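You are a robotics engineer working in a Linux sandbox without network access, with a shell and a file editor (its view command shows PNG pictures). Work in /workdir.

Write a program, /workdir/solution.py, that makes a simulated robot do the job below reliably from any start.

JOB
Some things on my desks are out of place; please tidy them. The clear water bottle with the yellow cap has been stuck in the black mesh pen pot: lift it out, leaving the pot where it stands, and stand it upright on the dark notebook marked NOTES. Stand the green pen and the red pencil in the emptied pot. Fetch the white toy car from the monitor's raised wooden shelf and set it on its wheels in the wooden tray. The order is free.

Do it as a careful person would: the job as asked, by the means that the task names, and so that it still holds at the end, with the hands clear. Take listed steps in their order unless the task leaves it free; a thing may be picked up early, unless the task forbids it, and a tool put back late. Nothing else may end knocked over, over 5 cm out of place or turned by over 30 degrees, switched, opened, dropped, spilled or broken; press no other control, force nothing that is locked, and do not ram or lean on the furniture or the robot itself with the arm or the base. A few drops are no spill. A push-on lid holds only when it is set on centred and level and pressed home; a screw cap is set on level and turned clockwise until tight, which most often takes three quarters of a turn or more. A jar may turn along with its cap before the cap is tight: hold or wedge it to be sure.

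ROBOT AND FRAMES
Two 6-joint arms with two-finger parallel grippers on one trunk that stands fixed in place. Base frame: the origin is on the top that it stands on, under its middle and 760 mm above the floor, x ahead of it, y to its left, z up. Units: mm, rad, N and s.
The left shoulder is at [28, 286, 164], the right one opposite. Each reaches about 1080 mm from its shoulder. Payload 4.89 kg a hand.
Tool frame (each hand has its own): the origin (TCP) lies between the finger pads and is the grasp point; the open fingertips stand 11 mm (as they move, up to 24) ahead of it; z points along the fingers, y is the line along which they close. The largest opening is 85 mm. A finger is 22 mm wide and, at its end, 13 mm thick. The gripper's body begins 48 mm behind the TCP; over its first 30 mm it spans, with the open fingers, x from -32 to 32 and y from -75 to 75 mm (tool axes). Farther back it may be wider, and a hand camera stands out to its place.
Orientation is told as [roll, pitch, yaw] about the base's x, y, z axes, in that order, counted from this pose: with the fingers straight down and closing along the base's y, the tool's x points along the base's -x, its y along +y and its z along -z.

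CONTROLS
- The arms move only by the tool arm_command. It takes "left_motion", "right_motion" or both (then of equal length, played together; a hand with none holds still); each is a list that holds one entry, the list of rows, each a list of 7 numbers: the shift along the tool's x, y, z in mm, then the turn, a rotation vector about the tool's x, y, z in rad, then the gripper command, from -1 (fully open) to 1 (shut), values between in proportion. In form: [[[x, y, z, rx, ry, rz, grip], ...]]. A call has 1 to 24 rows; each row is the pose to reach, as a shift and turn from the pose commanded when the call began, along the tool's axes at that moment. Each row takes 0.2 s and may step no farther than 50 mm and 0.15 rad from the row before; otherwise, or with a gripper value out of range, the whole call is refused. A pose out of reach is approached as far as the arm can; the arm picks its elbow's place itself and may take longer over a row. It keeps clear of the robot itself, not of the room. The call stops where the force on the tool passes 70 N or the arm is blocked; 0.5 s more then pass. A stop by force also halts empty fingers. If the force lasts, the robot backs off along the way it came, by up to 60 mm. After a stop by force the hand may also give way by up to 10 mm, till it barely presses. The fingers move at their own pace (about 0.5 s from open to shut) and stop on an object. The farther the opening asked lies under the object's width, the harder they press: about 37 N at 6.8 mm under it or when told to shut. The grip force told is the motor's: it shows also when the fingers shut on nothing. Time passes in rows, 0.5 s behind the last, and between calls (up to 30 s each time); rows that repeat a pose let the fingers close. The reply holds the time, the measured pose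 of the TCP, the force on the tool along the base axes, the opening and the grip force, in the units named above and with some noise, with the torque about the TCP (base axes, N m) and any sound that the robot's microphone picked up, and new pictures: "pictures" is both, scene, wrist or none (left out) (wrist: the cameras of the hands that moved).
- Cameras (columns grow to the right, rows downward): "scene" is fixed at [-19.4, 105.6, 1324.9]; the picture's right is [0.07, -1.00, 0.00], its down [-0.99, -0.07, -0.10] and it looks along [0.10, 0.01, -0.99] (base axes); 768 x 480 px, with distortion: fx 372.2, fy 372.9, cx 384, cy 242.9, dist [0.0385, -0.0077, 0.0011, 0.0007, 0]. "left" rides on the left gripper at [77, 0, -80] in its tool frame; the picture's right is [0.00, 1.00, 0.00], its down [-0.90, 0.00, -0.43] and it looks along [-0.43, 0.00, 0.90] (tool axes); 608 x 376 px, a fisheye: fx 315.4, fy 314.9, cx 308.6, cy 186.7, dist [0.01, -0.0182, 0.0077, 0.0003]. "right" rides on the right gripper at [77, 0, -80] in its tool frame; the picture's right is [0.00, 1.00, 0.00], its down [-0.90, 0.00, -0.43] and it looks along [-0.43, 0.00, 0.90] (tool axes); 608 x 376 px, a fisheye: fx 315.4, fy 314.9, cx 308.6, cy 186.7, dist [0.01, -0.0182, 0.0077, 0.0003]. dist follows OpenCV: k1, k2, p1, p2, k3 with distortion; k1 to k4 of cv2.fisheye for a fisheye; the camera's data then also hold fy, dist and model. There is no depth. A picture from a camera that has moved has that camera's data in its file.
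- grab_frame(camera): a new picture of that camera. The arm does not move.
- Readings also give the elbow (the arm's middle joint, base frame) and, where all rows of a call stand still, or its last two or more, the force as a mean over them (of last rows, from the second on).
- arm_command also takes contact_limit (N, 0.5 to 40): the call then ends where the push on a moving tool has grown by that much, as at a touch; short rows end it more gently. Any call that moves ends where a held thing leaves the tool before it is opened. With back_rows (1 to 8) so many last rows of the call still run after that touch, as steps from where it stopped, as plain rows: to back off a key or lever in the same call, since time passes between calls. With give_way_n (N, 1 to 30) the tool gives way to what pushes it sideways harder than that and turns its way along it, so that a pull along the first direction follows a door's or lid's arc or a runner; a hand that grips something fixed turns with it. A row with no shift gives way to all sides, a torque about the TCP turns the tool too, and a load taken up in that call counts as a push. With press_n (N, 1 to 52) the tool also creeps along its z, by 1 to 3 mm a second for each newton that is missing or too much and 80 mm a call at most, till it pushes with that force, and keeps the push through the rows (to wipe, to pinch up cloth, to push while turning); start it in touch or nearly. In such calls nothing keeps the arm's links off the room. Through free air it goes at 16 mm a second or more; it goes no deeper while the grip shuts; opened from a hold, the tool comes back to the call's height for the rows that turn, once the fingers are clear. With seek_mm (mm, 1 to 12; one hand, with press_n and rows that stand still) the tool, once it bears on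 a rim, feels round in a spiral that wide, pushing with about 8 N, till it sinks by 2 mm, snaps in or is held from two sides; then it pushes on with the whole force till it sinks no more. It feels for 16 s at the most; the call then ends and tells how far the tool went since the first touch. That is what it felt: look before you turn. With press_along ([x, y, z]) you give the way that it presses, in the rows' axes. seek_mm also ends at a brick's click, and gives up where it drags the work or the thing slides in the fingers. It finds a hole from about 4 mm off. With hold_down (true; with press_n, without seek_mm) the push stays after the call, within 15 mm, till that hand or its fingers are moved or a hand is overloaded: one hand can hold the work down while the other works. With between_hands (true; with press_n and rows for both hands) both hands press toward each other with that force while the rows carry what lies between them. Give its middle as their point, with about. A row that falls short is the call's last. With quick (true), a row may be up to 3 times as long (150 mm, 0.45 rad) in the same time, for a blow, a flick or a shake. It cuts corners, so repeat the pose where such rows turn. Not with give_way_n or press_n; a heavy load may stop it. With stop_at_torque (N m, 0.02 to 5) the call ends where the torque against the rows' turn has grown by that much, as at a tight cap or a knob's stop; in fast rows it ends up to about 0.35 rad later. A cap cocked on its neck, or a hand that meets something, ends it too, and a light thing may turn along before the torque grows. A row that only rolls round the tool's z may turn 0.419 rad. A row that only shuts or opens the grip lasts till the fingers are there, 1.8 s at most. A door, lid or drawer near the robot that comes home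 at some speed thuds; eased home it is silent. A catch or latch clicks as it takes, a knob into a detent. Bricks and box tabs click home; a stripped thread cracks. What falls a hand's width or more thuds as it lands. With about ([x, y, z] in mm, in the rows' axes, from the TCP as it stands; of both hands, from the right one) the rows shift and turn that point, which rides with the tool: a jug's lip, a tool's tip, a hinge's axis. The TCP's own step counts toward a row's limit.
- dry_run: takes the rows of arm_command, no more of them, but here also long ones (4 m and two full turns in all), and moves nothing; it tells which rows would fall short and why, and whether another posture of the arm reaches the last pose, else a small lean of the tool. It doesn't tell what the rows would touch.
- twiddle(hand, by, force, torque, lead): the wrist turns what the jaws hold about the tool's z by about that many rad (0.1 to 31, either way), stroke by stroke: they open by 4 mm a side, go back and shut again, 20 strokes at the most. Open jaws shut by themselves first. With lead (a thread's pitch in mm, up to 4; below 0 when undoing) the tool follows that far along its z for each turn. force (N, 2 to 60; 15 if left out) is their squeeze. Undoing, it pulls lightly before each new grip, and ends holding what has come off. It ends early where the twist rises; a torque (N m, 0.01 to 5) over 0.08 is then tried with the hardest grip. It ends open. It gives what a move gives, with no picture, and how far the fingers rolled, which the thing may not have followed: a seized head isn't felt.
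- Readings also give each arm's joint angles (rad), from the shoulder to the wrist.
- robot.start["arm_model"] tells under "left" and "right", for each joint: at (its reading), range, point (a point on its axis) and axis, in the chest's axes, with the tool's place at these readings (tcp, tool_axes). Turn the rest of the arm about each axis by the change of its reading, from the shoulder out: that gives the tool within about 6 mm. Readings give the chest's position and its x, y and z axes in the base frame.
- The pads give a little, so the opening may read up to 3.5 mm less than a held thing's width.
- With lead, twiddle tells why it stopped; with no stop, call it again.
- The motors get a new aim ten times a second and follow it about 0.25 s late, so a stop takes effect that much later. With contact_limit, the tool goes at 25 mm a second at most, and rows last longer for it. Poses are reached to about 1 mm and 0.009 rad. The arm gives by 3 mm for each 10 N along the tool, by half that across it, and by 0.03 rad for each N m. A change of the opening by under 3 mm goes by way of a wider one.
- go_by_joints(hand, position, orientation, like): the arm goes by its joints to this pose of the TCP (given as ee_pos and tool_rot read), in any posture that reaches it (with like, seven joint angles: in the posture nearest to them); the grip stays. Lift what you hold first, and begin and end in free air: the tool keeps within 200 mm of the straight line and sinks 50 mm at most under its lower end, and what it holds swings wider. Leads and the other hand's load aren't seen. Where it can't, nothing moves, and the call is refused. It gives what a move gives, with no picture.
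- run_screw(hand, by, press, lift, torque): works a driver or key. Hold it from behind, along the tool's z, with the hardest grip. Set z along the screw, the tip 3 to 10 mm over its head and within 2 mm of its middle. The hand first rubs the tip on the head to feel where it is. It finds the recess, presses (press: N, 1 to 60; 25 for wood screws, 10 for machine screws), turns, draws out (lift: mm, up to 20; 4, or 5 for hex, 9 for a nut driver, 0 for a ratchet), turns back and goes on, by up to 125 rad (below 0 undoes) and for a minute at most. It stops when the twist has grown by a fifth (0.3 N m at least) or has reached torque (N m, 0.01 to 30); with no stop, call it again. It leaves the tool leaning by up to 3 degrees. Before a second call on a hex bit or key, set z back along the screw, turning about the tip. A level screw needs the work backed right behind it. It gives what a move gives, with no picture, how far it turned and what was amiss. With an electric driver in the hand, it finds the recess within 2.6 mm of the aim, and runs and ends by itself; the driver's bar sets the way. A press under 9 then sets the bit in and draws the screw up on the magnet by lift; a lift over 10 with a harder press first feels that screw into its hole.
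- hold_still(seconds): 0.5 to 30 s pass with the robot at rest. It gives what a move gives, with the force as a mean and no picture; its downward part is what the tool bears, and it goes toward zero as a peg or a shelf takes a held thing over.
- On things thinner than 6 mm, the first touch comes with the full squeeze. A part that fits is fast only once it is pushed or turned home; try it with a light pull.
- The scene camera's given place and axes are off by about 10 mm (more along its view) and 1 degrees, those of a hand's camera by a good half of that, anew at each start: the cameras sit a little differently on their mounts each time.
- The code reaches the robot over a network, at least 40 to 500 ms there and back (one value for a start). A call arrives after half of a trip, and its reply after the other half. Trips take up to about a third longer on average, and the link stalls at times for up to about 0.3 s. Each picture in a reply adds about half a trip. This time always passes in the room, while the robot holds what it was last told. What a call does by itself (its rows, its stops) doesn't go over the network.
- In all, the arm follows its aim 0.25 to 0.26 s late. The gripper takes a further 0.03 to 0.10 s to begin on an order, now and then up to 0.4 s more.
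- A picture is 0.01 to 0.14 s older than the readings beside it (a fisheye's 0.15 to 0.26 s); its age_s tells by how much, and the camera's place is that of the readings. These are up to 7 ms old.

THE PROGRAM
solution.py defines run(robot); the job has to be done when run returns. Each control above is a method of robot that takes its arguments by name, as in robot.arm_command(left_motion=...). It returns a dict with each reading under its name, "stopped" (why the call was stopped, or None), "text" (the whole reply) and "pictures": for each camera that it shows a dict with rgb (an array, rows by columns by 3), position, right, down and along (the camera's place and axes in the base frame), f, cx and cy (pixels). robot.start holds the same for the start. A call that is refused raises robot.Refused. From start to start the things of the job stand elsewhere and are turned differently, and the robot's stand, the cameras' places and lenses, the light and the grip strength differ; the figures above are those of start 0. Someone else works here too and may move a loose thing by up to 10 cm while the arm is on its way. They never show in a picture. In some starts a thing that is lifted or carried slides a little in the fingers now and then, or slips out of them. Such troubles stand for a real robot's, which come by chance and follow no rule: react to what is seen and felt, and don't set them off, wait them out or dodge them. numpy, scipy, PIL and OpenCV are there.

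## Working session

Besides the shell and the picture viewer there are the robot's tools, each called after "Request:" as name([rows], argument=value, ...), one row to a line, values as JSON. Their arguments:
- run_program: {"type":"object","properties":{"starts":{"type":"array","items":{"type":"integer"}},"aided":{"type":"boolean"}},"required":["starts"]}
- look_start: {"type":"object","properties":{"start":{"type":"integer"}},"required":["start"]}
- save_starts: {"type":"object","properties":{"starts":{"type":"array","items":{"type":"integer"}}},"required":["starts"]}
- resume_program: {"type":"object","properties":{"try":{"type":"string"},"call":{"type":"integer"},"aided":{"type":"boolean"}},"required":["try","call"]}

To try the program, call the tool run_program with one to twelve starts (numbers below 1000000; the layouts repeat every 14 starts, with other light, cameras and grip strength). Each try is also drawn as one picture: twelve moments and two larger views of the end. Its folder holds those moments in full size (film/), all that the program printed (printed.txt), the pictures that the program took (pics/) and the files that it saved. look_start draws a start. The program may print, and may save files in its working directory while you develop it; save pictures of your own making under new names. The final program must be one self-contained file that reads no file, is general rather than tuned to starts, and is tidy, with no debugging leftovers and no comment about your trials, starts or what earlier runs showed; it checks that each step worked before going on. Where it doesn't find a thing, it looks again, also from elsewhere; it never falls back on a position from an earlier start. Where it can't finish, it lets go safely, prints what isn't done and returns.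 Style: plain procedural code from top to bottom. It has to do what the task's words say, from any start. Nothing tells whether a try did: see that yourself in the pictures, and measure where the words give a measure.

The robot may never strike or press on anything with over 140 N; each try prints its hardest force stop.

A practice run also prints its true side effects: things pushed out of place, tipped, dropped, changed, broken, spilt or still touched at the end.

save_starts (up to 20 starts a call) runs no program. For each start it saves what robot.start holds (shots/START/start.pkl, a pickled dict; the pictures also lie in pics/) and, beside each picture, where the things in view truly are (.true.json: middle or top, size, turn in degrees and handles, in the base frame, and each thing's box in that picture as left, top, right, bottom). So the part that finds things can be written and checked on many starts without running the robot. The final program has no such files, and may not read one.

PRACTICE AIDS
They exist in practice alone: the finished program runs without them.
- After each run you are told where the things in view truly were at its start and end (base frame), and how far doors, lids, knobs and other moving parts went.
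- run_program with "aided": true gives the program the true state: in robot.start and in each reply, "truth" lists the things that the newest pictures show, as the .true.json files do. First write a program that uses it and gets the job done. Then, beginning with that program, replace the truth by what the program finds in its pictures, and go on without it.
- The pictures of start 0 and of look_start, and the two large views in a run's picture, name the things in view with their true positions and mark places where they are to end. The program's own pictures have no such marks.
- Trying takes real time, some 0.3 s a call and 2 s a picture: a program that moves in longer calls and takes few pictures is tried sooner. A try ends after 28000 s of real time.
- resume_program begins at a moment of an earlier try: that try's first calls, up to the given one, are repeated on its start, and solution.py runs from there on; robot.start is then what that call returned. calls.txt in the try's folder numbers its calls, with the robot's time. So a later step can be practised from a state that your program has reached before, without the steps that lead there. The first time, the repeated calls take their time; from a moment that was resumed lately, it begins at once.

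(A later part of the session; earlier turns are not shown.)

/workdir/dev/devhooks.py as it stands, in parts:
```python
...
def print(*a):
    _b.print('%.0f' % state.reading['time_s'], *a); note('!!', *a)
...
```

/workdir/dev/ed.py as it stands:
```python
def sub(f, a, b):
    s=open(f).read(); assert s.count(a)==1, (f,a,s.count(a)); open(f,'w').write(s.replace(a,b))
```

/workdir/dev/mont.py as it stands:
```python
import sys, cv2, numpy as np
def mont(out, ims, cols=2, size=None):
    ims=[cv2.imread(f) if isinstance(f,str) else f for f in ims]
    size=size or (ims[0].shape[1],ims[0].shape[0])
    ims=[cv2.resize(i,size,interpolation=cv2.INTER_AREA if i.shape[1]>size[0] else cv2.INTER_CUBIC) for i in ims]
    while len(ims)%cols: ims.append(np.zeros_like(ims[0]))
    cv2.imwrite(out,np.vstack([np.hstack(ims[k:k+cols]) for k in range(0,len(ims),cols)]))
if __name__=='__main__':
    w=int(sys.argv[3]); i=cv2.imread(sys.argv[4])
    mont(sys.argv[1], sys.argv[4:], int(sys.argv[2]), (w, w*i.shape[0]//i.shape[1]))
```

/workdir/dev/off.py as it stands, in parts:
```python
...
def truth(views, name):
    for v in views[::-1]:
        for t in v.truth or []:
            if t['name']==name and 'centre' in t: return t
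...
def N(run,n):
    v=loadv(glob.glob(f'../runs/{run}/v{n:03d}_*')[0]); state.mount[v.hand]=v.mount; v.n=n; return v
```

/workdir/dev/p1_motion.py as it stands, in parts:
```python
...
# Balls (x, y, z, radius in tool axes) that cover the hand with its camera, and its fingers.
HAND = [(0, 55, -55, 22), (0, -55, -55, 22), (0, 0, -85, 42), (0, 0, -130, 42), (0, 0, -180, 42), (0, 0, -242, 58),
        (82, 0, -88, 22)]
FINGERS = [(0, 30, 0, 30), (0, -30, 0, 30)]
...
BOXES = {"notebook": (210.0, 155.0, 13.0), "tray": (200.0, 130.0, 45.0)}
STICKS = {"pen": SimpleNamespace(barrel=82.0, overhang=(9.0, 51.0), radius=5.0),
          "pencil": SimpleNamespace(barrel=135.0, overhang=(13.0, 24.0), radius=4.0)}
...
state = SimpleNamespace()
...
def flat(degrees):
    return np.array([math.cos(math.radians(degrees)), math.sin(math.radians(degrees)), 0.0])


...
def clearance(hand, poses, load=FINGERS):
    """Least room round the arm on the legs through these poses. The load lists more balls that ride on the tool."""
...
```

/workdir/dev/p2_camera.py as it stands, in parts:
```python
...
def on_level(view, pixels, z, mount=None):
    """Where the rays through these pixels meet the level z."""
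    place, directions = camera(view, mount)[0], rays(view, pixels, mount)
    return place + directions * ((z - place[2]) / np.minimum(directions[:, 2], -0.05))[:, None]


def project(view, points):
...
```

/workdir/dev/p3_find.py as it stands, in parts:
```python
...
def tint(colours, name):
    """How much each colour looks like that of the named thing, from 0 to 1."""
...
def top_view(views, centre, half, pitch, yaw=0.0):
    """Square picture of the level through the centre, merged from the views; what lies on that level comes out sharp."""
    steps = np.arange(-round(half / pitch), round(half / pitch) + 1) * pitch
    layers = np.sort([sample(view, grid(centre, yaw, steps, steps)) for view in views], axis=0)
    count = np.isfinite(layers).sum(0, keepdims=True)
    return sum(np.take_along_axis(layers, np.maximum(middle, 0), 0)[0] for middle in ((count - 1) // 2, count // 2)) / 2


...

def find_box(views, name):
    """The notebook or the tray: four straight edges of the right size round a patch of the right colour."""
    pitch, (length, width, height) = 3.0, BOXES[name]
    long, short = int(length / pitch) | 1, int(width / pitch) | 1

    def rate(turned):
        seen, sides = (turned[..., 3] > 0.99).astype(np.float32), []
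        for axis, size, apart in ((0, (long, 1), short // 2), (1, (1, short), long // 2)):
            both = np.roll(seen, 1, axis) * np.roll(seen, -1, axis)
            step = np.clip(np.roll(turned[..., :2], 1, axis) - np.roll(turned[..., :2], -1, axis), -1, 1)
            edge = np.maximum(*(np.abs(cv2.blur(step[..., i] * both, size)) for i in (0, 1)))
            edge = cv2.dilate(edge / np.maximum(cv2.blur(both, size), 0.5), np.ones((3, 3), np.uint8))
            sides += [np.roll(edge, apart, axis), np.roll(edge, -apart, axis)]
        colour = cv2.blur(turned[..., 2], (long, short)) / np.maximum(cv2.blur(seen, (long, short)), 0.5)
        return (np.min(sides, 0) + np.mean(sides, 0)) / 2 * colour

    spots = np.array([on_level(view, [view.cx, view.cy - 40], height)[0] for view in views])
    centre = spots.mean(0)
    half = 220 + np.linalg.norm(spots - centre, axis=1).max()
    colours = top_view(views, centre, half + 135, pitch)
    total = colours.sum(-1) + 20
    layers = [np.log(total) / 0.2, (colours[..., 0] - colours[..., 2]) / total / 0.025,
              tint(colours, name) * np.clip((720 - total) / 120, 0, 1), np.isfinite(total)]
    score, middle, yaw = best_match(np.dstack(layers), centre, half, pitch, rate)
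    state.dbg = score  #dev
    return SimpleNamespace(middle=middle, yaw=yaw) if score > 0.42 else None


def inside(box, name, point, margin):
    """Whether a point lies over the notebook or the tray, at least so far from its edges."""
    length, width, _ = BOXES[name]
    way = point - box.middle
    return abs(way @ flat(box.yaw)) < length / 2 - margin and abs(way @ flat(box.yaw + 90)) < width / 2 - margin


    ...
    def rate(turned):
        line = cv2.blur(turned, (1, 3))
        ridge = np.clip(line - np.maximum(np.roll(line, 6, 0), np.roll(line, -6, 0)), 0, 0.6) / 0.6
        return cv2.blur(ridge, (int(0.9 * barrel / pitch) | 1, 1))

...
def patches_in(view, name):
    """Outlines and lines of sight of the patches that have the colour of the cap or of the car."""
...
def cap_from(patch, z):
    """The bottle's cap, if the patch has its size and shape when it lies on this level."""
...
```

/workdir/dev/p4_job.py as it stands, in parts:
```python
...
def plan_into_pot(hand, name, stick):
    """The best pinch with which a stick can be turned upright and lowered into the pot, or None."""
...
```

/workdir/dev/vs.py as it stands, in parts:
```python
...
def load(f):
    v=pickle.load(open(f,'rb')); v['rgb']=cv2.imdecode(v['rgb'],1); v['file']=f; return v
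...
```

View /workdir/dev/v.png

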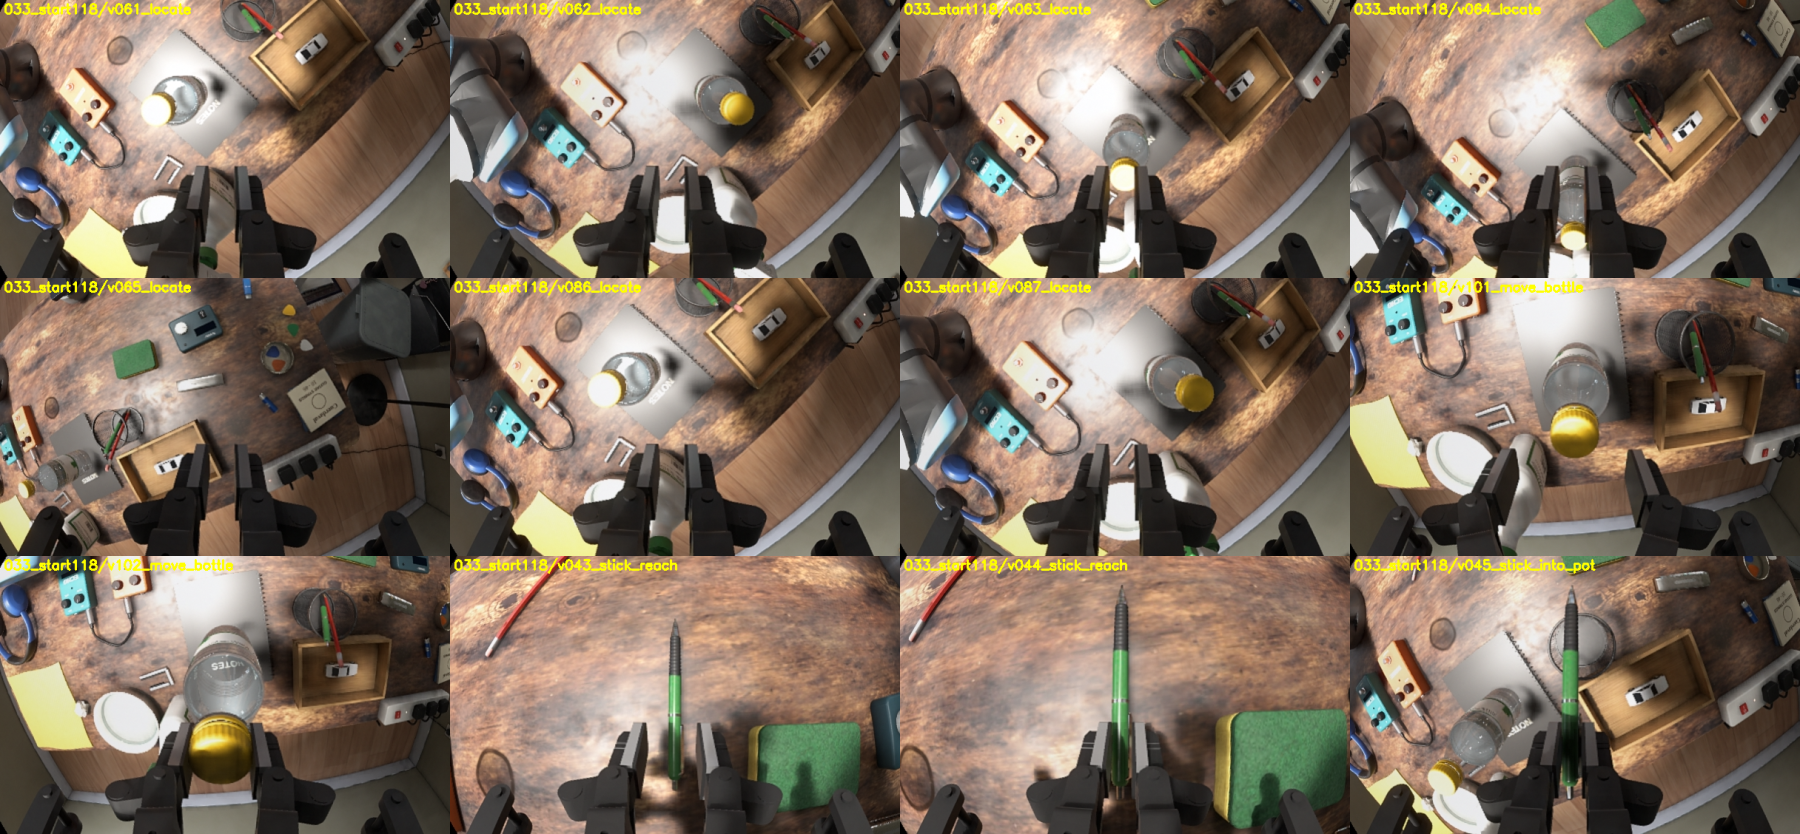

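```bash
cd /workdir/dev; cat > t.py <<'E'
import cv2
a=cv2.imread('../runs/033_start118/film/06_297s.png'); print(a.shape)
h,w=a.shape[:2]; c=a[int(h*.35):int(h*.8),int(w*.45):int(w*.75)]
cv2.imwrite('v.png',cv2.resize(c,None,fx=4,fy=4,interpolation=cv2.INTER_CUBIC))
E
python3 t.py; cd ../runs; grep -h "plan_into_pot\|find_pot 1" 033_start118/log.txt 032_start104/log.txt 021_start6/log.txt | cut -c1-120; grep -n "arm_command" 033_start118/calls.txt | sed -n '/^16[0-9]\|^17[0-2]/p' | cut -c1-250
```

```text
(400, 640, 3)
160 282.0 plan_into_pot left pen [263. -13.  27.  -9. -35.] -30 51.0 -17
172 305.5 find_pot 1 [412.7   5.2  96. ] 0.84
202 349.4 plan_into_pot left pencil [  99. -162.   27.  -43.  -35.] -30 13.0 -38
215 374.6 find_pot 1 [410.7   4.2  96. ] 0.73
156 280.2 plan_into_pot left pen [259. -13.  27.  -9. -25.] -30 51.0 -25
168 304.0 find_pot 1 [400.  -1.  96.] 0.61
198 351.5 plan_into_pot left pencil [ 100. -164.   27.  -43.  -35.] -30 13.0 -39
229 401.8 plan_into_pot left pencil [  91. -212.   27.  -37.  -35.] -30 24.0 -39
241 426.9 find_pot 1 [401.  -1.  96.] 0.64
161:161 288.3 s arm_command
162:162 292.2 s arm_command
165:165 296.8 s arm_command
166:166 298.3 s arm_command
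169:169 301.0 s arm_command
170:170 304.4 s arm_command
```

View /workdir/dev/v.png

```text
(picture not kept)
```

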